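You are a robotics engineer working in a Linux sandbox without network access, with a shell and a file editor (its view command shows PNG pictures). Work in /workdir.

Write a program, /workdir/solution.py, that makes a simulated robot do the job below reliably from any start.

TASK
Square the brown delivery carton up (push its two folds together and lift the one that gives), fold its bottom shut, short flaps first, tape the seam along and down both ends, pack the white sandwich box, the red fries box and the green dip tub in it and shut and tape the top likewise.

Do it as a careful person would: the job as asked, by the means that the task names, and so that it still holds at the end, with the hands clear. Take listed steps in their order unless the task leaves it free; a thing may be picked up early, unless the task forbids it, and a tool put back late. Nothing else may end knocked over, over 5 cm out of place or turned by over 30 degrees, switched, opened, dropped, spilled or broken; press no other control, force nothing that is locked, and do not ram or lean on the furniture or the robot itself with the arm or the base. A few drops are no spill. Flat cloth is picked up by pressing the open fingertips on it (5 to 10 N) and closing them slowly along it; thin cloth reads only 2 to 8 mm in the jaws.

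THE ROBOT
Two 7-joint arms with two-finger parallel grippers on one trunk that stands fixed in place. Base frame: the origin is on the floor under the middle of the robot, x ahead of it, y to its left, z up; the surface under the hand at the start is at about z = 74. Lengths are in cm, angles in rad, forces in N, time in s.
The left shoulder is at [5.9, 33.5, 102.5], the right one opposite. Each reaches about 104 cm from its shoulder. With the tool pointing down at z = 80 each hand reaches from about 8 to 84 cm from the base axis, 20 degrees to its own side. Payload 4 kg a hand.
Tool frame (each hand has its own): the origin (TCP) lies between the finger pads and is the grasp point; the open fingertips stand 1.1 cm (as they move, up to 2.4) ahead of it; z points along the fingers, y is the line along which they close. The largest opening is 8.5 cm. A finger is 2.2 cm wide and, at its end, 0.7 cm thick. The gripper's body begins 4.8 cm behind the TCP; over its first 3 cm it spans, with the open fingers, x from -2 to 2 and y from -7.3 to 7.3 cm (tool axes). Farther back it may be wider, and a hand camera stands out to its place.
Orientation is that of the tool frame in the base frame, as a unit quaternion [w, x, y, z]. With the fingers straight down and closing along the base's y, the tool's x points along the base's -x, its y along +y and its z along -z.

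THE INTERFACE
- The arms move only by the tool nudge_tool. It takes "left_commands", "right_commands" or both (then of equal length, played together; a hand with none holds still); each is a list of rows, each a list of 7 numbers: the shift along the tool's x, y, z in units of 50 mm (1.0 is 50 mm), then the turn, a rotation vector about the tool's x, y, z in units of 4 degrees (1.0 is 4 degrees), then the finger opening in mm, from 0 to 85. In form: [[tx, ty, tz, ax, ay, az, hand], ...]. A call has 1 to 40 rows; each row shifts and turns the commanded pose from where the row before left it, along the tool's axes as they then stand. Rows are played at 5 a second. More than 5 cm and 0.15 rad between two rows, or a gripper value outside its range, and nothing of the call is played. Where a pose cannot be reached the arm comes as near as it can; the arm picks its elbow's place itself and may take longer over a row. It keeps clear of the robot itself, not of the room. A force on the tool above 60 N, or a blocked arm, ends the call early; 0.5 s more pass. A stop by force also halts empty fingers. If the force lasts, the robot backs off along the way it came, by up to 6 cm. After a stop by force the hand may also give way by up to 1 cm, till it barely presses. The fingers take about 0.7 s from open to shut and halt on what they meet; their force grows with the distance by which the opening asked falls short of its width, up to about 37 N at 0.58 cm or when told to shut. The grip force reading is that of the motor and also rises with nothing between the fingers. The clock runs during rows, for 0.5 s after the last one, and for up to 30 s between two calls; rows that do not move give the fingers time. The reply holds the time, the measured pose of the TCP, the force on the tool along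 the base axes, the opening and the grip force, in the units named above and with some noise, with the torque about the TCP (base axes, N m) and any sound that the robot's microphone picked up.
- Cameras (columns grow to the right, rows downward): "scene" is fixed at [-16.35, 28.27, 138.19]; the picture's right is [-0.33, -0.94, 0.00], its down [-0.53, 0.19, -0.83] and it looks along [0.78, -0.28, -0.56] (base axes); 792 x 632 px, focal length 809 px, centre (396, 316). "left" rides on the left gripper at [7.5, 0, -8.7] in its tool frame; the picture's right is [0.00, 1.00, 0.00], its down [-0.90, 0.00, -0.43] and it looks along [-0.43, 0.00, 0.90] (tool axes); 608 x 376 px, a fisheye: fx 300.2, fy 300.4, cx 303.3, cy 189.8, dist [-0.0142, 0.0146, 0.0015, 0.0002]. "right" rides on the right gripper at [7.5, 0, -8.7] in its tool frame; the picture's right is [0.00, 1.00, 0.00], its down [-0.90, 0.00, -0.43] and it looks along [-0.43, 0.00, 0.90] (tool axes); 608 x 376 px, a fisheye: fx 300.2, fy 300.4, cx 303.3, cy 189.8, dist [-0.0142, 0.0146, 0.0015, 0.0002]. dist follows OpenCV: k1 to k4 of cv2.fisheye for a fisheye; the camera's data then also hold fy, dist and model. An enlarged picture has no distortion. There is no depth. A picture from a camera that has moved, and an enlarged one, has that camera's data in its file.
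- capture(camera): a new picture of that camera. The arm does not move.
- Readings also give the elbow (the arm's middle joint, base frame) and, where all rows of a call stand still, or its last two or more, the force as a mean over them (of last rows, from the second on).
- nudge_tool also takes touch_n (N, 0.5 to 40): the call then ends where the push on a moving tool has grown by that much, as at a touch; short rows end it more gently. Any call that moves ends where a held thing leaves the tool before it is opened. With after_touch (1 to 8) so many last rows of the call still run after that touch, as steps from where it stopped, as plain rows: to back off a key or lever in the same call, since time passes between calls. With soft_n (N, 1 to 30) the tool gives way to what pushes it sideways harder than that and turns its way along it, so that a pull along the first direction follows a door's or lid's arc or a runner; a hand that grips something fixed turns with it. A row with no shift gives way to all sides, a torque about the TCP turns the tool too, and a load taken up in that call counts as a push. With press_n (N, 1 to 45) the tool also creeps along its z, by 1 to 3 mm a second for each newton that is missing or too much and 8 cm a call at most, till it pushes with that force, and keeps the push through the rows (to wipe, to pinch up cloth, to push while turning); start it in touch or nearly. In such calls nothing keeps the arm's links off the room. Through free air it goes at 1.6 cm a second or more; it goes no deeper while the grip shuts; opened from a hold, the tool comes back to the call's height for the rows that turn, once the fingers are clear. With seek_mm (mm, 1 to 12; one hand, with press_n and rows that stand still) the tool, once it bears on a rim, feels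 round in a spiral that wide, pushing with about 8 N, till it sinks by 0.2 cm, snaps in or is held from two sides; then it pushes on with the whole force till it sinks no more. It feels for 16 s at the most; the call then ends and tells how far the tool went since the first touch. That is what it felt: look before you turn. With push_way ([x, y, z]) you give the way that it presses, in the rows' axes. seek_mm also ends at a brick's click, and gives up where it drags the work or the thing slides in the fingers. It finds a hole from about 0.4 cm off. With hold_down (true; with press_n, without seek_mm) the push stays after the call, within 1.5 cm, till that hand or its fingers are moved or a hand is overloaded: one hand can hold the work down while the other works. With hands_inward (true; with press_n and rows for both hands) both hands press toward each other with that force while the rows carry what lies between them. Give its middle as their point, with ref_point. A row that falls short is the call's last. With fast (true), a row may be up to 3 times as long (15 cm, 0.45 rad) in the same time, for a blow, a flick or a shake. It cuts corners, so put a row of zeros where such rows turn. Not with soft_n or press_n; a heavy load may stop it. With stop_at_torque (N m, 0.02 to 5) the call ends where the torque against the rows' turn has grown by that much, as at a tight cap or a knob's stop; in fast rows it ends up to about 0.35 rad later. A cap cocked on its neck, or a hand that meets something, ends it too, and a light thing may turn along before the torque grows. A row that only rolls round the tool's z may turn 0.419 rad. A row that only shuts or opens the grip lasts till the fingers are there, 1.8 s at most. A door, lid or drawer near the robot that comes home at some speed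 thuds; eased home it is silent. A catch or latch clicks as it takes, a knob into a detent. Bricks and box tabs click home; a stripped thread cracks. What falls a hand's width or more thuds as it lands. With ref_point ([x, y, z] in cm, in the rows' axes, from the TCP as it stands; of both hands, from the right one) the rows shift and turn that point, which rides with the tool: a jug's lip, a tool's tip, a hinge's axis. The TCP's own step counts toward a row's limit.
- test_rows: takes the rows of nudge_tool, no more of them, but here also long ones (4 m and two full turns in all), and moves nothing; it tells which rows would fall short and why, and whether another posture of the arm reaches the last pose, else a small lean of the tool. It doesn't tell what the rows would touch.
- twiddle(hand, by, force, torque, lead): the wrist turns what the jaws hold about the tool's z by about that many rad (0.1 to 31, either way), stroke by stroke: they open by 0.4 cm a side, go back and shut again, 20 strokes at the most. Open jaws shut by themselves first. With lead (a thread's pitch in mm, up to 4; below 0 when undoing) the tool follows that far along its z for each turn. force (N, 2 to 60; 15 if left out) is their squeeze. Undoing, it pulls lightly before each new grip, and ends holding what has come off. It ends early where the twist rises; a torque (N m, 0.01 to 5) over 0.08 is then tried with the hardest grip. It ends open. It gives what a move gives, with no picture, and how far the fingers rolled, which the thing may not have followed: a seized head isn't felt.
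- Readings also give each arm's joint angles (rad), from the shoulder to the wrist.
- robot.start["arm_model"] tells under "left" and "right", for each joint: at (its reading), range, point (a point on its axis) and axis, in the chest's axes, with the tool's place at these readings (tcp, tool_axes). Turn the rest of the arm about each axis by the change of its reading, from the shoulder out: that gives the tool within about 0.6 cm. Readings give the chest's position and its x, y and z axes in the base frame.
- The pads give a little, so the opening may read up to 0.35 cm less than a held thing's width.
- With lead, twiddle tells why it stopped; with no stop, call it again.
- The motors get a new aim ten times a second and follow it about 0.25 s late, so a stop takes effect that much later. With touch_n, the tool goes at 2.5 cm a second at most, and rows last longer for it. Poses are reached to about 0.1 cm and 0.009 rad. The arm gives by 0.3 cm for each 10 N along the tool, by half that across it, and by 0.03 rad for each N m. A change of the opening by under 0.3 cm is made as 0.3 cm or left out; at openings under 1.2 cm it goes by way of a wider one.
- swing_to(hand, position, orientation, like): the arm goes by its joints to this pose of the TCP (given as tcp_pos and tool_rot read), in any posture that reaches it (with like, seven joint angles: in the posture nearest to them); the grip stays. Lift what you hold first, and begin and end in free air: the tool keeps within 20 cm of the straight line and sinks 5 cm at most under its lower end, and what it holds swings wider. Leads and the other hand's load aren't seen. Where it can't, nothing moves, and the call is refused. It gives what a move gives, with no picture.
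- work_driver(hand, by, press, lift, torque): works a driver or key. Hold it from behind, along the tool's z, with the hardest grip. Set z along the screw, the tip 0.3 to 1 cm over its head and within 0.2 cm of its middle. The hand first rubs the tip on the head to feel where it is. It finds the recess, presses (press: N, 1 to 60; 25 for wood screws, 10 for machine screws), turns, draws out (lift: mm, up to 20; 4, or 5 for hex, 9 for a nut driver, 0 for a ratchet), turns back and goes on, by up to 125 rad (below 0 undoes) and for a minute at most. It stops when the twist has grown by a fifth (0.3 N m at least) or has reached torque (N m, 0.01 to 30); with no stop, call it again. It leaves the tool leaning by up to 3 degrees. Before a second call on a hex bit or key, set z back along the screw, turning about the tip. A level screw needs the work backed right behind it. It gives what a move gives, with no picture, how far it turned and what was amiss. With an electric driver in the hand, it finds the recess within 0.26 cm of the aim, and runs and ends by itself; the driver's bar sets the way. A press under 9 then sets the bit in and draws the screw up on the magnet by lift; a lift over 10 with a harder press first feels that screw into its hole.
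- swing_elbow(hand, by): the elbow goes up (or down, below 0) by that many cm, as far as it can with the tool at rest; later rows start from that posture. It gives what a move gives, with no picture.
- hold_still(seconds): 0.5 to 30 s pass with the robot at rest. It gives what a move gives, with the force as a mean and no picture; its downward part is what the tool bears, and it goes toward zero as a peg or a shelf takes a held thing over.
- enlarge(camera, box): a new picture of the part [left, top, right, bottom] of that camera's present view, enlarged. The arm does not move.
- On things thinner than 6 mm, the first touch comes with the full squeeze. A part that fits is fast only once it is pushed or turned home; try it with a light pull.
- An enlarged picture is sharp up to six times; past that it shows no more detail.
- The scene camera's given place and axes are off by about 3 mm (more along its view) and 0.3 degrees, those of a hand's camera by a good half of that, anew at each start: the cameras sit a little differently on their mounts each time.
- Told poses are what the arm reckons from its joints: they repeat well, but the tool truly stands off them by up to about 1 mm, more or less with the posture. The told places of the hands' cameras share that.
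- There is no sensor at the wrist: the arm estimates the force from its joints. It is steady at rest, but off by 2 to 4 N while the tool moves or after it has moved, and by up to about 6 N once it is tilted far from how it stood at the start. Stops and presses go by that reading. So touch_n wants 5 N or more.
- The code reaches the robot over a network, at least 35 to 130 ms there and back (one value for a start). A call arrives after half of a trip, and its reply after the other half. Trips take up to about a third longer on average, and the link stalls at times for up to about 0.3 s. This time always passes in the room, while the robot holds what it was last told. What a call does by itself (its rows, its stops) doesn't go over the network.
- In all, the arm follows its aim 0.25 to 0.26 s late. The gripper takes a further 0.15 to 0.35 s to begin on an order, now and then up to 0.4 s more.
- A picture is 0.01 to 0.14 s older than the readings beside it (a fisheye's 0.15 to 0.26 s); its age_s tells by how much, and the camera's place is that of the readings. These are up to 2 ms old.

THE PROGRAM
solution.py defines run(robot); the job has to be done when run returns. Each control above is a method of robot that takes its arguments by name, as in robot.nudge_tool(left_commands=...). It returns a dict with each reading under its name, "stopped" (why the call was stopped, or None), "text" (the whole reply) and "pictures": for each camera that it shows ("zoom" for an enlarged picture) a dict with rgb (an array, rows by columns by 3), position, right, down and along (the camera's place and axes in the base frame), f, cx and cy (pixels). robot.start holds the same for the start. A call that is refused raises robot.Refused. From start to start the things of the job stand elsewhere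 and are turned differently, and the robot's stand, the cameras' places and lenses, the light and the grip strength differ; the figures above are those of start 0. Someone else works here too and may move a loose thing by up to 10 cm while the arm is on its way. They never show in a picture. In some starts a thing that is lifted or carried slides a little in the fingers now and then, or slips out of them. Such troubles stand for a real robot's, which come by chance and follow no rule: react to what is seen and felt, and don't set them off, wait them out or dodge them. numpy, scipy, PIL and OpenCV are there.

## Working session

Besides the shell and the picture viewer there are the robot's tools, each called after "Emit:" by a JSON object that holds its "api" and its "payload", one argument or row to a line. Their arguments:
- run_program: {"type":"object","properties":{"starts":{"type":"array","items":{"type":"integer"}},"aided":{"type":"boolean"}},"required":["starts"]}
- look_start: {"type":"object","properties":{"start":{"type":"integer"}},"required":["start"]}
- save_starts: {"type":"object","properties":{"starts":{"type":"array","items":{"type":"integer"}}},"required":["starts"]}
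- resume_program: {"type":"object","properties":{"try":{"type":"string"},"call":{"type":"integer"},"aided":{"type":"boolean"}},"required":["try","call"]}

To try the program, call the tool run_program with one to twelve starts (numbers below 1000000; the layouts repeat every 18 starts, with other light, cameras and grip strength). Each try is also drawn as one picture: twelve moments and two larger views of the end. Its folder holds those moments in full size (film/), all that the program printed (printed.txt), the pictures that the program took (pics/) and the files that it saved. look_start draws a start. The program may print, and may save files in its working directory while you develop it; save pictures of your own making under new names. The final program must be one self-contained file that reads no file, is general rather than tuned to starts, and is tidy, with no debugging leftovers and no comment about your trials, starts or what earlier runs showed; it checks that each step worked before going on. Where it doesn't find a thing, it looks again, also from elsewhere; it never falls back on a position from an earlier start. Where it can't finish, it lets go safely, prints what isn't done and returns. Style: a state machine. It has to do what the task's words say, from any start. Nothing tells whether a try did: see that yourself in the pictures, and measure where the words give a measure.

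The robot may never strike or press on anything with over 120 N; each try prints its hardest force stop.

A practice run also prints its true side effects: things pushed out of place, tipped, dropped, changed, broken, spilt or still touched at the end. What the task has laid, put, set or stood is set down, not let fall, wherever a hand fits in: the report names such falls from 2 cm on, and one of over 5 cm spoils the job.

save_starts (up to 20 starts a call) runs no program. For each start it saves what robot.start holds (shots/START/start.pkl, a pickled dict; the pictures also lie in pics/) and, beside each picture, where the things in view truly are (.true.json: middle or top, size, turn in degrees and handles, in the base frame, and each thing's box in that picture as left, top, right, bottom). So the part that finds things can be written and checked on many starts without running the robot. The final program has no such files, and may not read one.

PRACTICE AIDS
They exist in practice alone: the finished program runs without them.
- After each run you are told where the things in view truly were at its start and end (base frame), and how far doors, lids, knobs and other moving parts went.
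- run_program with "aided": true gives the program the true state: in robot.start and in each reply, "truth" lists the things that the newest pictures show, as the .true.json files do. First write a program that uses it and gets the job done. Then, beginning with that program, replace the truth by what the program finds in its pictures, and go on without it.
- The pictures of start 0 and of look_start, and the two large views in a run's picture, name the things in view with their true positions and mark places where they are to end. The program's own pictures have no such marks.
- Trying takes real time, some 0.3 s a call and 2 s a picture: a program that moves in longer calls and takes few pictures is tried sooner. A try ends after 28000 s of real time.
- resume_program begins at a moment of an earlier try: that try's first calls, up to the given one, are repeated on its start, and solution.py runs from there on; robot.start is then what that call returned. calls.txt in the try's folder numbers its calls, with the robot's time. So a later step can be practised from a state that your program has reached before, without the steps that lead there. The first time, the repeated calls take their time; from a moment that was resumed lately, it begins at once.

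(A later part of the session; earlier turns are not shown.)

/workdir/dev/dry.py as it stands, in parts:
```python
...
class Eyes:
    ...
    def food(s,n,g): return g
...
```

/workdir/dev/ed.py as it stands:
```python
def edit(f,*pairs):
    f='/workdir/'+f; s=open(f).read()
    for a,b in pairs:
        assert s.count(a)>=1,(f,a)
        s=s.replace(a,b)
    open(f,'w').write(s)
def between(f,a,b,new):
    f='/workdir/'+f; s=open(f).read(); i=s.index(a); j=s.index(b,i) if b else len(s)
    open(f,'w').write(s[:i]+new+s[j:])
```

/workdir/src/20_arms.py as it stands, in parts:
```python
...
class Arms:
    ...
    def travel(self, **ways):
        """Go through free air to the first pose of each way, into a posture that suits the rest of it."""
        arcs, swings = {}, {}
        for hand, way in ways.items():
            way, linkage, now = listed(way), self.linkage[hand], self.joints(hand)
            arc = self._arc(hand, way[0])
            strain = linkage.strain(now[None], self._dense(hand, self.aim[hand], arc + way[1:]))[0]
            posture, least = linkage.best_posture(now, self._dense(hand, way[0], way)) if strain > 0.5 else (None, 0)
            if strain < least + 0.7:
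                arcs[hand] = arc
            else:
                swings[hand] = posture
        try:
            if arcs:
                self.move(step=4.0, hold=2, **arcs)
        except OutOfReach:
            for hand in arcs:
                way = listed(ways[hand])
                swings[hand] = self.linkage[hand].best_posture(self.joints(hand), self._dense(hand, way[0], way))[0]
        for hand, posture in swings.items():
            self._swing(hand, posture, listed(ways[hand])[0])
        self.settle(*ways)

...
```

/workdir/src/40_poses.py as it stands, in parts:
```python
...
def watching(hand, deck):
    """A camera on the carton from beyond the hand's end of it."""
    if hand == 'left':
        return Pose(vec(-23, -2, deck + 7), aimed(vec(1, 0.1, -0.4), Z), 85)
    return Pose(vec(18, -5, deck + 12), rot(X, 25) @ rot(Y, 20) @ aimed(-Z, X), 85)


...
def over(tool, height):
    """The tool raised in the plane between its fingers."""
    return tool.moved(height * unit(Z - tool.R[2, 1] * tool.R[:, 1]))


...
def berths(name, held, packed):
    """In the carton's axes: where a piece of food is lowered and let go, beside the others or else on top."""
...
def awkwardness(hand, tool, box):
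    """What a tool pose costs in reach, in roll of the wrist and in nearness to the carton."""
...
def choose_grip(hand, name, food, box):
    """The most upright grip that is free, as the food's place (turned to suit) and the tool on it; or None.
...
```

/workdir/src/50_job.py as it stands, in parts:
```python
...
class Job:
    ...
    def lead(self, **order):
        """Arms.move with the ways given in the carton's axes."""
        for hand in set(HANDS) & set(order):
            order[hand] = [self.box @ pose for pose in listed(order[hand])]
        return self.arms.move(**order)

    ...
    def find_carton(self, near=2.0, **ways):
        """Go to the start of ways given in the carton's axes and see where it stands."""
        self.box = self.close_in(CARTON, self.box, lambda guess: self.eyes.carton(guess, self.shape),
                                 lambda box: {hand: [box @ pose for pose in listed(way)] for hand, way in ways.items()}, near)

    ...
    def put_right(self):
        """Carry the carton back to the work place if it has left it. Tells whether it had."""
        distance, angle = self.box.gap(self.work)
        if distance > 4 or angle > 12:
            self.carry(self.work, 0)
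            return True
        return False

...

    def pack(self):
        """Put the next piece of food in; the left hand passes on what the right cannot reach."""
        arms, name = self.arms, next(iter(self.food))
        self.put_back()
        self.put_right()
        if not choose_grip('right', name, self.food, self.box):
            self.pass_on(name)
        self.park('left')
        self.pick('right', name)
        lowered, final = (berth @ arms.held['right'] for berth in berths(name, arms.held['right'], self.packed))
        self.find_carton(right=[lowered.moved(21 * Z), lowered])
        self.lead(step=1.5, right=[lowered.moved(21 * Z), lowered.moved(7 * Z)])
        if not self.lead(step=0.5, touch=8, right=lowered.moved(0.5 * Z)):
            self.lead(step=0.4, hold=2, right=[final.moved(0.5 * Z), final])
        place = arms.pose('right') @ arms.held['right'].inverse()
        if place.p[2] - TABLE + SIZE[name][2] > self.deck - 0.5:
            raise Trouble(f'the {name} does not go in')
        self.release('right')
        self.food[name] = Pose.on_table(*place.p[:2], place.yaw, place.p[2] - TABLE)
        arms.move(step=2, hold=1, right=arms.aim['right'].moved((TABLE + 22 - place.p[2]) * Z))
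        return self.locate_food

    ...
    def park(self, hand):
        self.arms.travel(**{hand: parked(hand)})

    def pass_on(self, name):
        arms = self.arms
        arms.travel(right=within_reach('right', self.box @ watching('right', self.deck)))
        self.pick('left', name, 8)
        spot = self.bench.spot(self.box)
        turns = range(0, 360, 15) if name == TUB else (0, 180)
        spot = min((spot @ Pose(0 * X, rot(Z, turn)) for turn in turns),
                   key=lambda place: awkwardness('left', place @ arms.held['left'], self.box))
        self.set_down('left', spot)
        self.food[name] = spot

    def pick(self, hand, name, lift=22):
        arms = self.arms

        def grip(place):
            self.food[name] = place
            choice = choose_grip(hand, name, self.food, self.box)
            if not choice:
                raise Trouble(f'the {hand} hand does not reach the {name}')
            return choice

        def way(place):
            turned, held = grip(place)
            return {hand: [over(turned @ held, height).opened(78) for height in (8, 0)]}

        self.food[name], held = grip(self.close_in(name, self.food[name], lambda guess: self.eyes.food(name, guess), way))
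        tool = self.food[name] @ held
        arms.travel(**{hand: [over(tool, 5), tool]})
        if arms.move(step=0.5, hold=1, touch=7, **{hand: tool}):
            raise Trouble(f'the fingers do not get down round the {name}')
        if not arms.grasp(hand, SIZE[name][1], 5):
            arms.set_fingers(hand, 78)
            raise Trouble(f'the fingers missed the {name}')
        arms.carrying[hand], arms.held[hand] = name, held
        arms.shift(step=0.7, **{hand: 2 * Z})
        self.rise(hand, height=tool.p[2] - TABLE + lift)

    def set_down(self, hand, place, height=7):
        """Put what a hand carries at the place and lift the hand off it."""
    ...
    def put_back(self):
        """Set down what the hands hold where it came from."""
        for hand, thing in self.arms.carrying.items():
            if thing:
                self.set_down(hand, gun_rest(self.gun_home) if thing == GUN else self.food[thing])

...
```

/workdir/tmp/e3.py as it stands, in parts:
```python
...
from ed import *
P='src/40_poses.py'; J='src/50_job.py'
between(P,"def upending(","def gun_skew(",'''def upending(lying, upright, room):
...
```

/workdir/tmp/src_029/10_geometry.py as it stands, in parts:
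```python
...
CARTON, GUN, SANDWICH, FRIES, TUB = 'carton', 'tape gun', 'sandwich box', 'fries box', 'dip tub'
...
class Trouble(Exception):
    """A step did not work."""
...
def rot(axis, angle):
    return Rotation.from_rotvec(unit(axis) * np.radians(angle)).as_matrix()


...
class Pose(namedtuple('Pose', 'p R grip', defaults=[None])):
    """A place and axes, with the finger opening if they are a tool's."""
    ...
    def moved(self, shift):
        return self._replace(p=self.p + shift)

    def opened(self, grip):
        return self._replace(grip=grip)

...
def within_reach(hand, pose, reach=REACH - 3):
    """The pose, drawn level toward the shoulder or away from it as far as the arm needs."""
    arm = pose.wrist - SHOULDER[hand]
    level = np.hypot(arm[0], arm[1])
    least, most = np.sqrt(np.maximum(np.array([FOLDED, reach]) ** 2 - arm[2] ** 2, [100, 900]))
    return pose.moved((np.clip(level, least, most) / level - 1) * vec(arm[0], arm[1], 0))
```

```bash
cd /workdir && cat build.sh dry.sh rl.sh vt.sh && cat dev/hook.py && ls dev tmp | head -100
```

```text
#!/bin/bash
# build.sh            -> final solution.py
# build.sh stub|log [extra.py] [025_start4:123 ...] [stop=inspect,pack] -> with dev hook (resumable at these state entries)
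cd /workdir
python3 - "$@" <<'P'
import sys,glob,json,pickle
a=sys.argv[1:]
parts=[open(f).read().rstrip('\n') for f in sorted(glob.glob('src/*.py'))]
s='\n\n\n'.join(parts)+'\n'
if a:
    am=pickle.load(open('shots/0/start.pkl','rb'))['arm_model']; res={}
    for x in a[1:]:
        if ':' in x:
            run,n=x.split(':'); T={l.split()[0]:float(l.split()[1]) for l in open(f'runs/{run}/calls.txt') if l[0].isdigit()}
            res[T[n]]=json.load(open(f'runs/{run}/states.json'))[n]
    stop=[y for x in a if x.startswith('stop=') for y in x[5:].split(',')]
    s+=f"STUB={a[0]=='stub'}\nRESUME={res}\nSTOP_AT={stop}\nARM_MODEL={am}\n"+open('dev/hook.py').read()
    for f in a[1:]:
        if f.endswith('.py'): s+=open(f).read()
open('solution.py','w').write(s); compile(s,'solution.py','exec'); print(len(s.splitlines()),'lines')
P
#!/bin/bash
cd /workdir; cat src/*.py > tmp/t_dry$$.py; echo 'import os' >> tmp/t_dry$$.py; cat dev/v0.py dev/dry.py >> tmp/t_dry$$.py; OMP_NUM_THREADS=1 python3 tmp/t_dry$$.py "$@"; rm tmp/t_dry$$.py
#!/bin/bash
# rl.sh RUN_startN fromCall toCall : compact log by call numbers
awk -v a=$2 -v b=$3 '/^\[/{n=substr($1,2)+0} n>=a&&n<=b' runs/$1/log.txt | sed -E "${Q:+s/XXXX//;#}s/ q\([^)]*\)//g; s/ like\([^)]*\)//; s/close_in:[0-9]*<//; s/ e\(-?0\.[01] -?0\.[01] -?0\.[01]\)//g; s/ w8\.5[0-9]\/0//g; s/ p\([^)]*\)( e\([^)]*\))?( F[^)]*\) ROL)/\1\2/; s/ M\([^)]*\)//; s/'hardest press[^']*'//; s/ \[\]//; s/heard: //; s/ t90//; s/hand out of reach, approached as far as the arm can/OOR/; ${F:+s/XXXX//;#}s/=>.* d\(/ d(/" | cut -c1-${W:-200}
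#!/bin/bash
cd /workdir; n=$1; shift; cat src/10_geometry.py src/20_arms.py src/3*.py src/40_poses.py dev/v0.py dev/$n.py > tmp/t_$n.py; python3 tmp/t_$n.py "$@"

# ======================================================================================== dev hook
import json, pickle, sys, time, traceback
np.set_printoptions(precision=2, suppress=True, linewidth=200)
LOGF = open('log.txt', 'w')
def log(*a):
    print(*a, file=LOGF); LOGF.flush()
_print = print
def f3(v, n=1): return '(' + ' '.join(f'{x:.{n}f}' for x in v) + ')'
TN = {SANDWICH: 'white sandwich box', FRIES: 'red fries box', TUB: 'green dip tub', GUN: 'red tape gun'}

class Tap:
    """wraps the robot: logs each call, keeps the truth"""
    def __init__(s, robot):
        s.r = robot; s.start = robot.start; s.Refused = robot.Refused; s.truth = {}; s.n = 0; s.job = None; s.fresh = set(); s.inhand = {}; s.seen = {}
        s.take(robot.start); s.last = robot.start
    def take(s, r):
        if 'left_tcp_pos' in r: s.fresh = set()
        for t in r.get('truth', []) or []:
            k = t['name'].replace('brown delivery carton', 'C'); s.truth[k] = t; s.fresh.add(k)
        if 'left_tcp_pos' in r: s.last = r
    def where(s):
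        f = sys._getframe(2); out = []
        while f:
            if isinstance(f.f_locals.get('self'), (Job, Roller)) and f.f_code.co_name not in ('lead', 'go', 'run', '<lambda>', 'state', '__init__'):
                out.append(f'{f.f_code.co_name}:{f.f_lineno - JOB0}')
            f = f.f_back
        return '<'.join(out[:2])
    def brief(s):
        o = ''
        for k, t in s.truth.items():
            if 'now' in t and abs(t['now']) > 1.5 and 'back wall' not in k and 'right wall' not in k:
                if 'bottom' in k and s.job and s.job.shape.turns > 1 and abs(t['now'] - 90) < 2: continue
                o += f" {''.join(w[0] if w != 'back' else 'K' for w in k.split()[1:])}={t['now']:.0f}"
        tb = true_box(s)
        if tb and s.job and s.job.box:
            o += f" d{f3(s.job.box.local(tb.p)[:2])} {wrap(tb.yaw - s.job.box.yaw):.0f} t{s.truth['C'].get('tilt')}"
        if s.job:
            for h, thing in s.job.arms.carrying.items():
                if thing and TN[thing] in s.fresh:
                    w, x, y, z = s.last[h + '_tool_rot']; P = Pose(np.array(s.last[h + '_tcp_pos']), Rotation.from_quat([x, y, z, w]).as_matrix())
                    o += f" in{f3(P.local(np.array(s.truth[TN[thing]]['centre'])))}"
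        return o
    def slide(s):
        for n, k in TN.items():
            if k in s.fresh and s.job:
                c = np.array(s.truth[k]['centre']); was = s.seen.get(k)
                if was is None or np.linalg.norm(c - was) > .6:
                    s.seen[k] = c
                    if was is not None and n not in s.job.arms.carrying.values(): log(f"   MOVED {n} {f3(was)} -> {f3(c)} yaw {s.truth[k]['yaw']} tilt {s.truth[k]['tilt']}")
        for h, thing in s.job.arms.carrying.items() if s.job else ():
            if not thing: s.inhand.pop(h, None)
            elif TN[thing] in s.fresh:
                w, x, y, z = s.last[h + '_tool_rot']; P = Pose(np.array(s.last[h + '_tcp_pos']), Rotation.from_quat([x, y, z, w]).as_matrix())
                now = P.local(np.array(s.truth[TN[thing]]['centre'])); was = s.inhand.get(h)
                if was is None or np.linalg.norm(now - was) > .4:
                    s.inhand[h] = now
                    if was is not None: log(f'   SLIDE {thing} {f3(was)} -> {f3(now)}')
                    if STUB: record(s.job.eyes, 'hand', {h: s.capture(camera=h)['pictures'][h]}, name=thing, inhand=now)
    def __getattr__(s, name):
        def call(**kw):
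            s.n += 1
            try: r = getattr(s.r, name)(**kw)
            except s.Refused as e:
                log(f'[{s.n}] {s.where()} REFUSED {name} {e}'); s.n -= 1; raise
            s.take(r)
            if name in ('capture', 'enlarge', 'test_rows'): return r
            o = f"[{s.n}] {r['time_s']:.0f}s {s.where()}" + ('' if name == 'nudge_tool' else ' ' + name)
            B = s.job.box if s.job and s.job.box else Pose(vec(0, 0, 0), np.eye(3))
            for h in HANDS:
                if h + '_commands' in kw or kw.get('hand') == h:
                    p = np.array(r[h + '_tcp_pos']); aim = s.job.arms.aim[h]
                    o += f" |{h[0]} p{f3(B.local(p))} e{f3((p - aim.p) @ B.R)} F{f3(np.array(r[h + '_ft_force']) @ B.R, 0)}"
                    if s.job.arms.carrying[h] == GUN and s.where().split(':')[0] in ('land', 'roll', 'lift', 'cut_tape', 'tape', ''):
                        w, x, y, z = r[h + '_tool_rot']; G = Pose(p, Rotation.from_quat([x, y, z, w]).as_matrix()) @ s.job.arms.held[h].inverse()
                        o += f" ROL{f3(B.local(G.point(ROLLER)) - s.job.deck * Z, 2)} M{f3(np.array(r[h + '_moment']) @ B.R, 2)}"
                    if r[h + '_width'] > .05: o += f" w{r[h + '_width']:.2f}/{r[h + '_finger_force']:.0f}"
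                    o += ' q' + f3(r[h + '_joint angles'])
                    if kw.get('like'): o += ' like' + f3(np.array(r[h + '_joint angles']) - kw['like'])
            if r.get('stopped'): o += ' STOP ' + str(r['stopped'])[:150]
            extra = [l[:150] for l in r['text'].split('\n') if not l.startswith(('time_s', 'left_', 'right_', 'chest', 'left joints', 'right joints', 'stop'))]
            b = s.brief()
            log(o + (' ' + str(extra) if extra else '') + (' =>' + b if b != getattr(s, 'lastb', None) else '')); s.lastb = b
            s.slide()
            return r
        return call

def true_box(tap):
    t = tap.truth
    if 'C' not in t: return None
    c = t['C']
    if 'C left wall' in t and 'C right wall' in t and t['C left wall']['now'] > 70 and c['tilt'] > 20:
        l, r = np.array(t['C left wall']['centre']), np.array(t['C right wall']['centre'])
        yaw = heading(r - l); 
        if c['tilt'] > 80 and c['tilt'] < 100 and abs(wrap(c['yaw'] - yaw, 180)) < 8: yaw += wrap(c['yaw'] - yaw, 180)
        return Pose.on_table(*((l + r) / 2)[:2], yaw)
    return Pose.on_table(*c['centre'][:2], c['yaw'])
def true_shape(tap):
    t = tap.truth; c = t['C']
    lw = t['C left wall']['now'] if 'C left wall' in t else 2
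    z = c['centre'][2] - TABLE
    turns = LYING if z < 2.5 else UPRIGHT if z < 8 else BOTTOM_UP if z < 15.5 else ON_ITS_SIDE
    end = 'bottom' if turns == BOTTOM_UP else 'top'
    g = lambda n: t.get(f'C {n} {end} flap', {}).get('now', 0)
    near, far = ('front', 'back') if turns == BOTTOM_UP else ('back', 'front')
    return Shape(turns, lw, min(g('left'), g('right')), g(near), g(far))
def true_thing(tap, name):
    t = tap.truth.get(TN[name])
    if not t: return None
    if name == GUN:
        return Pose.on_table(*t['centre'][:2], t['yaw'], GUN_HEIGHT) @ Pose(vec(3.65, .9, 0), np.eye(3))
    return Pose.on_table(*t['centre'][:2], t['yaw'], t['foot_top_z'][0] - TABLE)

RECORDS = []
def record(eyes, kind, pics, **kw):
    tap = eyes.robot; out = {}
    for cam, p in pics.items():
        out[cam] = {k: v for k, v in p.items() if k != 'rgb'}
        out[cam]['png'] = cv2.imencode('.png', np.ascontiguousarray(p['rgb']), [cv2.IMWRITE_PNG_COMPRESSION, 1])[1]
    plain = lambda v: ('Pose', v.p, v.R) if isinstance(v, Pose) else ('Shape', *v) if isinstance(v, Shape) else [plain(x) for x in v] if isinstance(v, (list, tuple)) else v
    rec = dict(kind=kind, n=tap.n, where=tap.where(), pics=out, truth=dict(tap.truth), fresh=set(tap.fresh), carrying=dict(eyes.arms.carrying), held=plain([eyes.arms.held[h] for h in HANDS]),
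               reading={k: v for k, v in tap.last.items() if k not in ('pictures', 'truth')}, **{k: plain(v) for k, v in kw.items()})
    pickle.dump(rec, open(f'look_{tap.n:04d}_{kind}.pkl', 'wb'))

RealEyes = Eyes
_best_fit = best_fit; AG = []
def best_fit(*a):
    r = _best_fit(*a); AG.append(agreement(a[0], a[1], r)); return r
class CamTap:
    def __init__(s, tap): s.tap = tap; s.pics = {}
    def capture(s, camera):
        r = s.tap.capture(camera=camera); s.pics[camera] = r['pictures'][camera]; return r
    def __getattr__(s, n): return getattr(s.tap, n)
class TruthEyes(RealEyes):
    """real vision, checked against the truth; with STUB the truth is used"""
    def __init__(s, robot, arms):
        RealEyes.__init__(s, CamTap(robot), arms)
    def both(s, kind, real, truth, period=360, **kw):
        AG.clear(); t0 = time.process_time()
        try: seen = real()
        except Exception:
            if not STUB: raise
            log(traceback.format_exc()); seen = None
        record(s, kind, {c: s.robot.pics[c] for c in s.views}, **kw)
        t = truth() if s.robot.truth else None
        o = f'   see {kind} {kw.get("name", "")}'
        if isinstance(seen, Pose): o += f' {f3(seen.p[:2])} {seen.yaw:.0f}' + (f' err{f3(t.local(seen.p)[:2])} {wrap(seen.yaw - t.yaw, period):.1f}' if t else '')
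        else: o += f' {tuple(seen) if isinstance(seen, Shape) else seen}' + (' WRONG ' + str(t) if t and seen != t else '')
        log(o, f3(AG[-1], 2) if AG else '', f'{time.process_time() - t0:.1f}s')
        return t if STUB and t else seen
    def survey(s):
        out = RealEyes.survey(s); record(s, 'survey', s.robot.pics)
        log('   survey', {k: (f3(v.p[:2]), round(v.yaw)) for k, v in out.items()})
        if STUB:
            out.update({n: true_thing(s.robot, n) for n in SIZE}); out[CARTON] = true_box(s.robot)
            out.setdefault(GUN, Pose.on_table(95, -25, 45, 3))
        return out
    def carton(s, guess, shape):
        return s.both('carton', lambda: RealEyes.carton(s, guess, shape), lambda: true_box(s.robot), guess=guess, shape=shape)
    def likeliest(s, box, shapes):
        def truth():
            t = true_shape(s.robot)
            return min(shapes, key=lambda x: 1000 * abs(x.turns - t.turns) + sum(abs(a - b) for a, b in zip(x[1:], t[1:])))
        got = []
        def real():
            got.extend(RealEyes.likeliest(s, box, shapes)); return got[0]
        shape = s.both('likeliest', real, truth, guess=box, shapes=list(shapes))
        return shape, true_box(s.robot) if STUB else got[1]
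    def taped(s, box, deck):
        return s.both('taped', lambda: RealEyes.taped(s, box, deck), lambda: True, guess=box, deck=deck)
    def gun(s, guess):
        return s.both('gun', lambda: RealEyes.gun(s, guess), lambda: true_thing(s.robot, GUN) if TN[GUN] in s.robot.fresh else None, guess=guess)
    def food(s, name, guess):
        def truth():
            g = true_thing(s.robot, name)
            return g._replace(R=guess.R) if name == TUB else g @ Pose(0 * X, rot(Z, 180)) if abs(wrap(g.yaw - guess.yaw)) > 90 else g
        r = s.both('food', lambda: RealEyes.food(s, name, guess), truth, 180, guess=guess, name=name)
        for n in SIZE if s.robot.truth and 'locate' in s.robot.where() else ():
            t = s.robot.truth.get(TN[n]); b = true_box(s.robot)
            if t and TN[n] in s.robot.fresh: log('   inside', n, f3(b.local(np.array(t['centre']))), f"{wrap(t['yaw'] - b.yaw, 180):.0f}", t['tilt'])
        return r

def enc(v):
    if isinstance(v, Pose): return {'~P': [v.p.tolist(), v.R.tolist(), None if v.grip is None else float(v.grip)]}
    if isinstance(v, Shape): return {'~S': [float(x) if isinstance(x, float) else int(x) for x in v]}
    if isinstance(v, Bench): return {'~B': enc(vars(v))}
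    if isinstance(v, set): return {'~s': list(v)}
    if isinstance(v, dict): return {k: enc(x) for k, x in v.items()}
    if isinstance(v, np.generic): return v.item()
    return v
def dec(v):
    if not isinstance(v, dict): return v
    if '~P' in v: return Pose(np.array(v['~P'][0]), np.array(v['~P'][1]), v['~P'][2])
    if '~S' in v: return Shape(*v['~S'])
    if '~s' in v: return set(v['~s'])
    if '~B' in v:
        b = Bench.__new__(Bench); vars(b).update(dec(v['~B'])); return b
    return {k: dec(x) for k, x in v.items()}
STATES = {}
def logged(job, tap, name):
    real = getattr(Job, name)
    def state(self):
        if sys._getframe(1).f_code.co_name == 'run':
            STATES[tap.n] = dict(state=name, job=enc({k: v for k, v in vars(job).items() if k not in ('robot', 'arms', 'eyes', 'setbacks')}),
                                 arms=enc({k: getattr(job.arms, k) for k in ('aim', 'carrying', 'held')}), truth=tap.truth.copy())
            json.dump(STATES, open('states.json', 'w')); log(f'>> {name} at call {tap.n}')
            if name in STOP_AT: return None
        return real(self)
    state.__name__ = name
    setattr(Job, name, state)
def resume(job, tap, robot):
    st = RESUME[min(RESUME, key=lambda t: abs(t - robot.start['time_s']))]
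    tap.truth = {**st['truth'], **tap.truth}
    vars(job).update(dec(st['job'])); vars(job.arms).update(dec(st['arms']))
    if not hasattr(job.bench, 'gun'): job.bench.gun = job.gun_home or job.gun
    if 'experiment' in globals(): return experiment(job, tap)
    job.run(getattr(job, st['state']))

JOB0 = Roller.__init__.__code__.co_firstlineno - 6
def run(robot):
    global print, Eyes
    tap = Tap(robot)
    def print(*a, **k):
        _print(*a, **k)
        if not k: log('!!', *a)
    Eyes = TruthEyes
    if 'arm_model' not in robot.start: tap.start = {**tap.hold_still(seconds=0.5), 'arm_model': ARM_MODEL}
    job = Job(tap); tap.job = job
    try:
        for name in ('square', 'turn', 'fold_short', 'fold_long', 'fetch_gun', 'tape', 'return_gun', 'inspect', 'pack', 'finish', 'make_room', 'retrieve_gun', 'locate_food'): logged(job, tap, name)
        if RESUME: resume(job, tap, robot)
        else: job.run(job.survey)
    except Exception:
        log(traceback.format_exc()); raise
dev:
dry.py
ed.py
edges.json
exp1.py
exp10.py
exp11.py
exp12.py
exp13.py
exp14.py
exp15.py
exp16.py
exp2.py
exp3.py
exp4.py
exp5.py
exp6.py
exp7.py
exp8.py
exp9.py
hook.py
k1.py
k10.py
k2.py
k3.py
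k4.py
k5.py
k6.py
k7.py
k8.py
k9.py
layouts.json
lib.py
p1.py
util.py
v0.py
v1.py
v10.py
v11.py
v12.py
v13.py
v14.py
v15.py
v16.py
v17.py
v18.py
v19.py
v1b.py
v2.py
v20.py
v21.py
v3.py
v4.py
v5.py
v6.py
v7.py
v8.py
v9.py
x1.py
x2.py

tmp:
a.txt
all0.png
all1.png
all2.png
b.txt
d1.txt
d2.txt
e.py
e1.py
e2.py
e3.py
guns.json
lay.py
m.png
m2.png
src_023
src_028
src_029
t.py
t_v1.py
t_v10.py
t_v11.py
t_v12.py
t_v13.py
t_v14.py
t_v15.py
t_v16.py
t_v17.py
t_v18.py
t_v19.py
t_v1b.py
t_v2.py
t_v20.py
t_v21.py
t_v3.py
t_v4.py
t_v5.py
t_v6.py
```

```bash
cd /workdir && cp -r src tmp/src_031 && cat dev/dry.py dev/v0.py dev/ed.py && time ./dry.sh 0 1 4 7 13
```

```text
# kinematic dry run of the whole job on the known layouts
import traceback
GUNS={0:(92,-28,33),1:(70,-66,18),2:(100,-32,48),3:(96,-36,40),4:(94,-37,45),5:(96,-38,30),6:(92,-31,46),7:(71,-64,-17),8:(91,-35,53),9:(67,-66,12),10:(95,-37,45),11:(95,-34,22),12:(66,-58,-1),13:(95,-37,39),14:(71,-63,-1),15:(77,-58,-1),16:(95,-37,41),17:(99,-36,55)}
E=json.load(open('dev/edges.json')); V=os.environ.get('V')
def stack():
    f=sys._getframe(1); out=[]
    while f:
        if isinstance(f.f_locals.get('self'),Job) and f.f_code.co_name not in ('lead','go','run','<lambda>','close_in','find_carton'): out.append(f.f_code.co_name)
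        f=f.f_back
    return out
class Fake:
    class Refused(Exception): pass
    def __init__(s,st):
        s.link={h:Linkage(st,h) for h in HANDS}; s.q={h:np.array(st[h+'_joint angles'],float) for h in HANDS}
        s.cmd={h:s.link[h].poses(s.q[h][None])[0] for h in HANDS}; s.grip=dict.fromkeys(HANDS,85); s.t=0; s.notes=[]; s.swings=0; s.ts=0; s.job=None
        s.start={**st,**s.reply()}; s.worst={}
    def reply(s,text=''):
        r={'text':text+'\nheard: rip snap','stopped':None,'time_s':s.t}; st=stack()
        for h in HANDS:
            p,R,P,_=s.link[h].forward(s.q[h][None]); x,y,z,w=Rotation.from_matrix(R[0]).as_quat(); wd=s.grip[h]/10
            if 'fold_long' in st and h=='left': wd=max(wd,.45)
            if ('pick' in st or s.job and s.job.arms.carrying[h]) and wd<7: wd+=.4
            if h=='right' and s.job and ('fetch_gun' in st or s.job.arms.carrying[h]==GUN): wd=max(wd,2.2)
            r.update({h+'_tcp_pos':p[0],h+'_tool_rot':[w,x,y,z],h+'_joint angles':s.q[h],h+'_elbow':P[0,3],h+'_width':wd,h+'_finger_force':20,h+'_ft_force':[0,0,0]})
        return r
    def note(s,key,v):
        s.worst[key]=max(s.worst.get(key,-9),v)
    def nudge_tool(s,touch_n=None,**c):
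        n=len(next(iter(c.values()))); s.t+=.6; where='<'.join(stack()[:2])
        for k in range(n):
            s.t+=.2; text=''
            for key,rows in c.items():
                h=key[:-9]; row=np.array(rows[k]); assert np.linalg.norm(row[:3])<=1 and np.radians(4)*np.linalg.norm(row[3:6])<=.15 and 0<=row[6]<=85,row
                s.cmd[h]=s.cmd[h]@Pose(5*row[:3],Rotation.from_rotvec(np.radians(4)*row[3:6]).as_matrix()); s.grip[h]=row[6]
                q,m=s.link[h].approach(s.q[h][None],s.cmd[h],5); s.q[h]=q[0]; d,a=s.link[h].poses(q)[0].gap(s.cmd[h])
                if not 'travel' in [f.name for f in traceback.extract_stack()]:
                    s.note((where,h[0],'lim'),(np.abs(q[0])-s.link[h].ends+.25).max()); s.note((where,h[0],'sing'),.2-abs(q[0][5]))
                if d>.4 or a>2:
                    text+=f'{h} hand out of reach, approached: row {k+1} (\n'; s.cmd[h]=s.link[h].poses(q)[0]; s.notes.append(f'short {where} {h[0]} {d:.1f} {a:.0f} q{q[0].round(1)}')
            if os.environ.get('Q') and re.search(os.environ['Q'],where) and 'right_commands' in c and k%3==0: print('     ',where,k,s.q['right'].round(1),s.job.box.local(s.cmd['right'].p).round(0))
            if text: break
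        return s.reply(text)
    def swing_to(s,hand,position,orientation,like):
        w,x,y,z=orientation; g=Pose(np.array(position),Rotation.from_quat([x,y,z,w]).as_matrix())
        q,m=s.link[hand].approach(np.array([like]),g,20); dt=1+2.8*np.abs(q[0]-s.q[hand]).max(); s.t+=dt; s.ts+=dt; s.swings+=1
        s.q[hand]=q[0]; s.cmd[hand]=s.link[hand].poses(q)[0]
        if V: print('     swing',hand,q[0].round(1),f'{dt:.0f}s')
        return s.reply()
    def hold_still(s,seconds): s.t+=seconds; return s.reply()
class Eyes:
    def __init__(s,robot,arms): s.r=robot
    def survey(s):
        l=L[str(START)]; f={n:Pose.on_table(*l[TN[n]]['centre'][:2],l[TN[n]]['yaw'],BOARD*(n!=CARTON)) for n in (CARTON,*SIZE)}
        f[GUN]=Pose.on_table(*GUNS[START],3); return f
    def table_edge(s,flat):
        a,d=E[str(START)]; R=rot(Z,a); return Pose(R[:,1]*d+TABLE*Z,R)
    def carton(s,g,shape): return g.moved(3*g.R[:,0]) if 'make_room' in stack() and s.r.job.box.local(s.r.job.arms.aim['left'].p)[0]>-10 and g.gap(s.r.job.bench.flat)[0]<1 else g
    def likeliest(s,box,shapes): return shapes[0],box
    def gun(s,g): return g
    def food(s,n,g): return g
    def __getattr__(s,n): return lambda *a:True
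Arms.spread=lambda s,b:1
_up=upending
def upending(l,u,room):
    w=_up(l,u,room)
    if stack()[0]=='tape':
        b=placed(thing_balls(GUN), gun_grip().inverse()); j=room.__self__
        print(' up',j.box.local(w[4].p).round(0),'%.1f'%min((room(placed(b,p)[:,:3])-b[:,3]).min() for p in w),end='')
    return w
Roller.load=lambda s:9
Arms.lag=lambda s,h:(lambda j:j.box.R[:,0]*.37*max(0,13.6-(j.box.inverse()@s.aim[h]@s.held[h].inverse()).point(ROLLER)[0])+.35*Z)(s.robot.job)
_travel=Arms.travel; _arc=Arms._arc; _risk=Arms._risk; RISKS=[]
def risk(s,h,p):
    r=_risk(s,h,p); RISKS.append(r); return r
Arms._risk=risk
_swing=Arms._swing; _move=Arms.move
def swing(s,h,q,g):
    if s.carrying[h]: s.robot.notes.append(f'LADEN SWING {stack()[:2]} {h} {s.carrying[h]} {s.joints(h).round(1)} -> {q.round(1)}')
    RISKS.clear(); _swing(s,h,q,g); s.robot.note(('<'.join(stack()[:2]),h[0],'swingrisk'),min(RISKS)-1.5)
Arms._swing=swing
def travel(s,**w):
    where='<'.join(stack()[:2]); start=dict(s.aim); n=s.robot.swings
    rk={h:_risk(s,h,_arc(s,h,listed(w[h])[0])) for h in w}
    _travel(s,**w)
    for h in w:
        way=listed(w[h]); st=s.linkage[h].strain(s.joints(h)[None],s._dense(h,way[0],way))[0]
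        s.robot.note((where,h[0],'strain'),st-1.5)
        if s.robot.swings==n: s.robot.note((where,h[0],'risk'),rk[h]-1.5)
        if V: print(f'  {where} {h[0]} q{s.joints(h).round(1)} strain {st:.1f} risk {rk[h]:.1f}')
Arms.travel=travel
for START in map(int,sys.argv[1:] or range(18)):
    t0=time.time(); r=Fake(pickle.load(open(f'shots/{START}/start.pkl','rb'))); j=r.job=Job(r); print('==',START,end=' '); j.run(j.survey)
    print(f'  {r.t:.0f}s swings {r.swings} {r.ts:.0f}s cpu {time.time()-t0:.0f}', '; '.join(f'{a} {h} {k} {v:.1f}' for (a,h,k),v in r.worst.items() if v>.05))
    for n in r.notes[:5]: print('    ',n)
import pickle,json,time,sys,glob
from PIL import Image
np.set_printoptions(precision=2,suppress=True,linewidth=200)
L=json.load(open('dev/layouts.json'))
TN = {SANDWICH: 'white sandwich box', FRIES: 'red fries box', TUB: 'green dip tub', GUN: 'red tape gun', CARTON:'brown delivery carton'}
class R: pass
ST0=pickle.load(open("shots/0/start.pkl","rb"))
def arms_of(reading,carrying=None):
    r=R(); r.start={**ST0,**reading}; a=Arms(r,None)
    if carrying:
        a.carrying=carrying
        for h,t in carrying.items():
            if t: a.held[h]=gun_grip() if t==GUN else food_grip(t,36 if t==TUB else 5)
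    return a
def overlay(v,colour,items=(),raw=False):
    im=v.rgb.copy()
    if not raw:
        m=v.maps[colour]; im[m>.5]=(im[m>.5]*.5+np.array([255,0,255])*.5).astype(np.uint8); z=np.abs(m)<.01; im[z]=(im[z]*.6+np.array([0,0,255])*.4).astype(np.uint8)
    for model,pose,col in items:
        for solids in model.values():
            cv2.drawContours(im,cv2.findContours(v.outline(solids,pose),cv2.RETR_LIST,cv2.CHAIN_APPROX_NONE)[0],-1,col,1)
    return im
def sheet(ims,cols,w,name='tmp/m.png',labels=None):
    h=int(w*.66); W=np.zeros((h*((len(ims)+cols-1)//cols),w*cols,3),np.uint8)
    for k,im in enumerate(ims):
        s=min(w/im.shape[1],h/im.shape[0]); im=cv2.resize(im,None,fx=s,fy=s,interpolation=cv2.INTER_AREA)[:h,:w]
        if labels: cv2.putText(im,str(labels[k]),(3,16),0,.55,(255,255,0),1)
        W[h*(k//cols):h*(k//cols)+im.shape[0],w*(k%cols):w*(k%cols)+im.shape[1]]=im
    Image.fromarray(W).save(name)
def start_views(s):
    st=pickle.load(open(f'shots/{s}/start.pkl','rb')); a=arms_of(st)
    return [View(st['pictures'][c],a) for c in ('scene','left','right')]

def unplain(v):
    if isinstance(v,tuple) and v and isinstance(v[0],str) and v[0]=='Pose': return Pose(v[1],v[2])
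    if isinstance(v,tuple) and v and isinstance(v[0],str) and v[0]=='Shape': return Shape(*v[1:])
    if isinstance(v,list): return [unplain(x) for x in v]
    return v
def load(f):
    r=pickle.load(open(f,'rb'))
    for k in ('guess','shape','shapes','held'):
        if k in r: r[k]=unplain(r[k])
    for p in r['pics'].values(): p['rgb']=cv2.imdecode(p['png'],1)
    return r
class Rb:
    def __init__(s,pics): s.pics=pics
    def capture(s,camera): return {'pictures':s.pics}
def eyes_of(r):
    a=arms_of(r['reading'],r['carrying'])
    if r.get('held'):
        for h,v in zip(HANDS,r['held']):
            if v: a.held[h]=v
    return Eyes(Rb(r['pics']),a)
def edit(f,*pairs):
    f='/workdir/'+f; s=open(f).read()
    for a,b in pairs:
        assert s.count(a)>=1,(f,a)
        s=s.replace(a,b)
    open(f,'w').write(s)
def between(f,a,b,new):
    f='/workdir/'+f; s=open(f).read(); i=s.index(a); j=s.index(b,i) if b else len(s)
    open(f,'w').write(s[:i]+new+s[j:])
== 0  up [38. -5. 12.] -2.2 up [38. -8. 12.] -2.2The carton is packed and taped.
  716s swings 37 115s cpu 15 watch<square l swingrisk 3.0; carry<turn l lim 0.1; fold_long l lim 0.1; set_down<return_gun r risk 54.8
     LADEN SWING ['pack'] right dip tub [ 1.   0.9 -0.   0.9 -0.1  0.8  0.1] -> [ 0.7  0.9  0.4  0.9  0.4  1.4 -1.6]
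== 1  up [ 42. -17.  12.] 0.8 up [ 41. -16.  12.] 0.7The carton is packed and taped.
  827s swings 40 138s cpu 16 watch<square l swingrisk 1.6; set_down<return_gun r risk 54.8
     LADEN SWING ['set_down', 'pass_on'] left dip tub [-0.1  1.  -0.5  1.   0.5  0.8 -0.1] -> [ 0.   0.9 -0.9  1.7  1.2  0.6 -0.8]
== 4  up [35.  7. 12.] 1.3 up [36.  5. 12.] 2.0The carton is packed and taped.
  727s swings 38 132s cpu 15 fold_long l lim 0.1; set_down<return_gun r risk 54.8
     LADEN SWING ['pack'] right dip tub [ 0.6  0.3  0.1  1.9  2.3 -0.8 -1.5] -> [ 0.6  0.7  0.3  1.2  0.4  1.2 -1.6]
== 7  up [ 43. -21.  12.] 1.3 up [ 39. -19.  12.] 0.9The carton is packed and taped.
  814s swings 47 157s cpu 15 square l strain 0.3; square l sing 0.1; watch<square l swingrisk 1.7; fetch_gun r strain 0.1; tape r sing 0.2; return_gun r sing 0.1; set_down<return_gun r risk 54.8; set_down<return_gun r swingrisk 3.8
     LADEN SWING ['set_down', 'pass_on'] left sandwich box [-0.1  1.2 -0.7  0.7  0.5  1.   1.2] -> [ 0.5  1.1 -0.9  1.  -2.  -1.7  1.4]
     LADEN SWING ['set_down', 'return_gun'] right tape gun [-1.4  1.5 -1.5  1.9 -0.9 -1.  -1.1] -> [-1.2  1.1 -1.   1.9 -0.8 -0.6 -1.6]
== 13  up [35.  6. 12.] 1.1 up [36.  4. 12.] 2.1The carton is packed and taped.
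  751s swings 45 156s cpu 13 set_down<return_gun r risk 54.8
     LADEN SWING ['pack'] right dip tub [ 0.6  0.3  0.1  1.9  2.3 -0.8 -1.5] -> [ 0.6  0.7  0.3  1.2  0.4  1.2 -1.6]
real	1m14.203s
user	1m11.670s
sys	0m2.498s
```

```bash
cd /workdir && python3 - <<'P'
import sys; sys.path.insert(0,'dev')
from ed import *
edit('src/20_arms.py',
("""            if strain < least + 0.7:
""","""            if strain < least + (3 if self.carrying[hand] else 0.7):
"""))
between('src/50_job.py','    def pack(self):','        self.lead(step=1.5, right=[lowered.moved(21 * Z)','''    def pack(self):
        """Put the next piece of food in; the left hand passes on what the right cannot reach."""
        arms, name = self.arms, next(iter(self.food))
        self.put_back()
        self.put_right()
        if not choose_grip('right', name, self.food, self.box):
            self.pass_on(name)
        self.park('left')
        self.pick('right', name, 22, lambda held: self.box @ berths(name, held, self.packed)[0])
        lowered, final = (berth @ arms.held['right'] for berth in berths(name, arms.held['right'], self.packed))
        self.find_carton(right=[lowered.moved(21 * Z), lowered])
''')
between('src/50_job.py','    def pass_on(self, name):','        self.food[name], held = grip(','''    def pass_on(self, name):
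        def spot(held):
            turns = range(0, 360, 15 if name == TUB else 180)
            return min((self.bench.spot(self.box) @ Pose(0 * X, rot(Z, turn)) for turn in turns),
                       key=lambda place: awkwardness('left', place @ held, self.box))

        self.arms.travel(right=within_reach('right', self.box @ watching('right', self.deck)))
        self.pick('left', name, 8, spot)
        place = spot(self.arms.held['left'])
        self.set_down('left', place)
        self.food[name] = place

    def pick(self, hand, name, lift, goal):
        """Take a piece of food and lift it, in a posture that suits the place to which a grip takes it."""
        arms = self.arms

        def grip(place):
            self.food[name] = place
            choice = choose_grip(hand, name, self.food, self.box)
            if not choice:
                raise Trouble(f'the {hand} hand does not reach the {name}')
            return choice

        def way(place):
            turned, held = grip(place)
            aloft = [within_reach(hand, (end @ held).moved(lift * Z)) for end in (turned, goal(held))]
            return {hand: [over(turned @ held, 8).opened(78), turned @ held, *aloft, goal(held) @ held]}

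''')
edit('src/50_job.py',("""        arms.travel(**{hand: [over(tool, 5), tool]})
""","""        arms.travel(**{hand: [over(tool, 5), *way(self.food[name])[hand][1:]]})
"""))
P
V=1 ./dry.sh 7 | grep -n "pack\|pass_on\|set_down\|LADEN\|swing left" | tail -40; ./dry.sh 0 1 4 13
```

```text
35:  set_down<return_gun r q[-0.4  0.8  0.3  2.  -2.3  0.6 -0.7] strain 0.4 risk 56.2
36:     swing left [-0.6  0.9 -1.2  2.2  0.2 -0.4  0.8] 5s
39:     swing left [ 0.4  0.9 -0.8  2.2 -0.8 -1.4 -1.3] 7s
44:  pass_on<pack r q[-0.4  0.7  0.2  1.3 -0.7  1.3 -0.3] strain 0.0 risk 0.0
45:     swing left [-0.5  1.4 -1.4  1.3 -2.  -0.7  0.2] 2s
46:     swing left [-0.4  1.3 -1.3  1.  -0.7  0.1  0.6] 5s
47:     swing left [-0.4  1.3 -1.2  0.7  0.6  0.9  1. ] 5s
48:     swing left [-0.1  1.3 -1.1  0.6  0.9  1.1  1.1] 2s
49:  pick<pass_on l q[-0.1  1.3 -1.1  0.6  0.9  1.1  1.1] strain 0.5 risk 0.0
50:  pick<pass_on l q[-0.1  1.4 -1.1  0.5  0.9  1.1  1.1] strain 0.5 risk 0.4
51:  set_down<pass_on l q[ 0.7  1.  -0.5  1.   0.8  1.5 -1.7] strain 0.3 risk 0.5
52:  park<pack l q[-1.   0.  -0.5  1.7 -0.1  1.2  0.5] strain 0.2 risk 0.0
53:  pick<pack r q[ 0.5  0.8 -0.2  1.4  0.2  0.9 -0.3] strain 0.0 risk 0.1
54:  pick<pack r q[ 0.5  0.8 -0.2  1.4  0.2  0.9 -0.3] strain 0.0 risk 0.3
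55:  pack r q[ 0.1  0.5 -0.2  1.4  0.1  1.2  0.1] strain 0.0 risk 0.2
56:  pass_on<pack r q[-0.5  0.7  0.   1.3 -0.6  1.2 -0.4] strain 0.0 risk 0.0
57:     swing left [-0.1  1.2 -1.2  0.8  1.   1.3  1.1] 4s
58:  pick<pass_on l q[-0.1  1.2 -1.2  0.8  1.   1.3  1.1] strain 0.2 risk 0.0
59:  pick<pass_on l q[-0.1  1.3 -1.1  0.8  1.   1.2  1.1] strain 0.2 risk 0.3
60:  set_down<pass_on l q[ 0.4  1.  -0.7  1.   0.8  1.4 -1.5] strain 0.1 risk 0.5
61:  park<pack l q[-1.7  0.2 -1.5  1.7  0.2  1.2  0.2] strain 0.3 risk 0.0
62:  pick<pack r q[ 0.4  0.8 -0.3  1.4  0.3  0.9 -0.4] strain 0.0 risk 0.1
63:  pick<pack r q[ 0.4  0.8 -0.3  1.4  0.3  0.9 -0.4] strain 0.0 risk 0.4
64:  pack r q[-0.1  0.6 -0.3  1.3  0.2  1.2  0.2] strain 0.0 risk 0.2
65:  park<pack l q[-1.7  0.2 -1.5  1.7  0.2  1.2  0.2] strain 0.3 risk 0.0
66:  pick<pack r q[ 0.4  1.  -0.3  1.2  0.3  0.4 -0.1] strain 0.4 risk 0.0
67:  pick<pack r q[ 0.4  1.  -0.3  1.2  0.4  0.4 -0.1] strain 0.4 risk 0.1
68:  pack r q[ 0.6  0.7  0.5  1.4  0.4  1.1 -1.6] strain 0.1 risk 0.2
69:     swing left [ 0.3  0.9 -1.2  1.5  1.4  1.4 -0.4] 7s
72:     swing left [-0.   1.1 -1.2  1.9  0.7  0.4  0.4] 4s
73:     swing left [-0.4  1.2 -1.2  2.3 -0.  -0.6  1.2] 4s
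76:     swing left [ 0.2  0.9 -0.4  2.3  0.6 -1.1  0.3] 4s
85: up [ 39. -19.  12.] 0.9     swing left [-0.1  1.  -0.3  2.   0.7 -1.   0.8] 2s
86:     swing left [-0.   0.8 -0.7  1.4  0.4  0.4  0.3] 5s
87:     swing left [ 0.3  0.8 -0.8  1.3  0.4  0.6  0.2] 2s
89:  set_down<return_gun r q[-1.4  1.5 -1.5  1.9 -0.9 -1.  -1.1] strain 1.2 risk 56.2
90:     swing left [-0.4  1.2 -1.2  2.3 -0.  -0.6  1.2] 6s
95:     swing left [-1.5  0.1 -1.1  1.7 -0.   1.2  0.4] 6s
98:The carton is packed and taped.
99:  804s swings 39 141s cpu 17 square l strain 0.3; square l sing 0.1; watch<square l swingrisk 1.7; fetch_gun r strain 0.1; tape r sing 0.2; return_gun r sing 0.1; set_down<return_gun r risk 54.8
== 0  up [38. -5. 12.] -2.2 up [38. -8. 12.] -2.2The carton is packed and taped.
  714s swings 37 113s cpu 14 watch<square l swingrisk 3.0; carry<turn l lim 0.1; fold_long l lim 0.1; set_down<return_gun r risk 54.8
== 1  up [ 42. -17.  12.] 0.8 up [ 41. -16.  12.] 0.7The carton is packed and taped.
  822s swings 39 135s cpu 18 watch<square l swingrisk 1.6; set_down<return_gun r risk 54.8
== 4  up [35.  7. 12.] 1.3 up [36.  5. 12.] 2.0The carton is packed and taped.
  721s swings 34 121s cpu 14 fold_long l lim 0.1; set_down<return_gun r risk 54.8
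== 13  up [35.  6. 12.] 1.1 up [36.  4. 12.] 2.1The carton is packed and taped.
  744s swings 40 144s cpu 13 set_down<return_gun r risk 54.8
```

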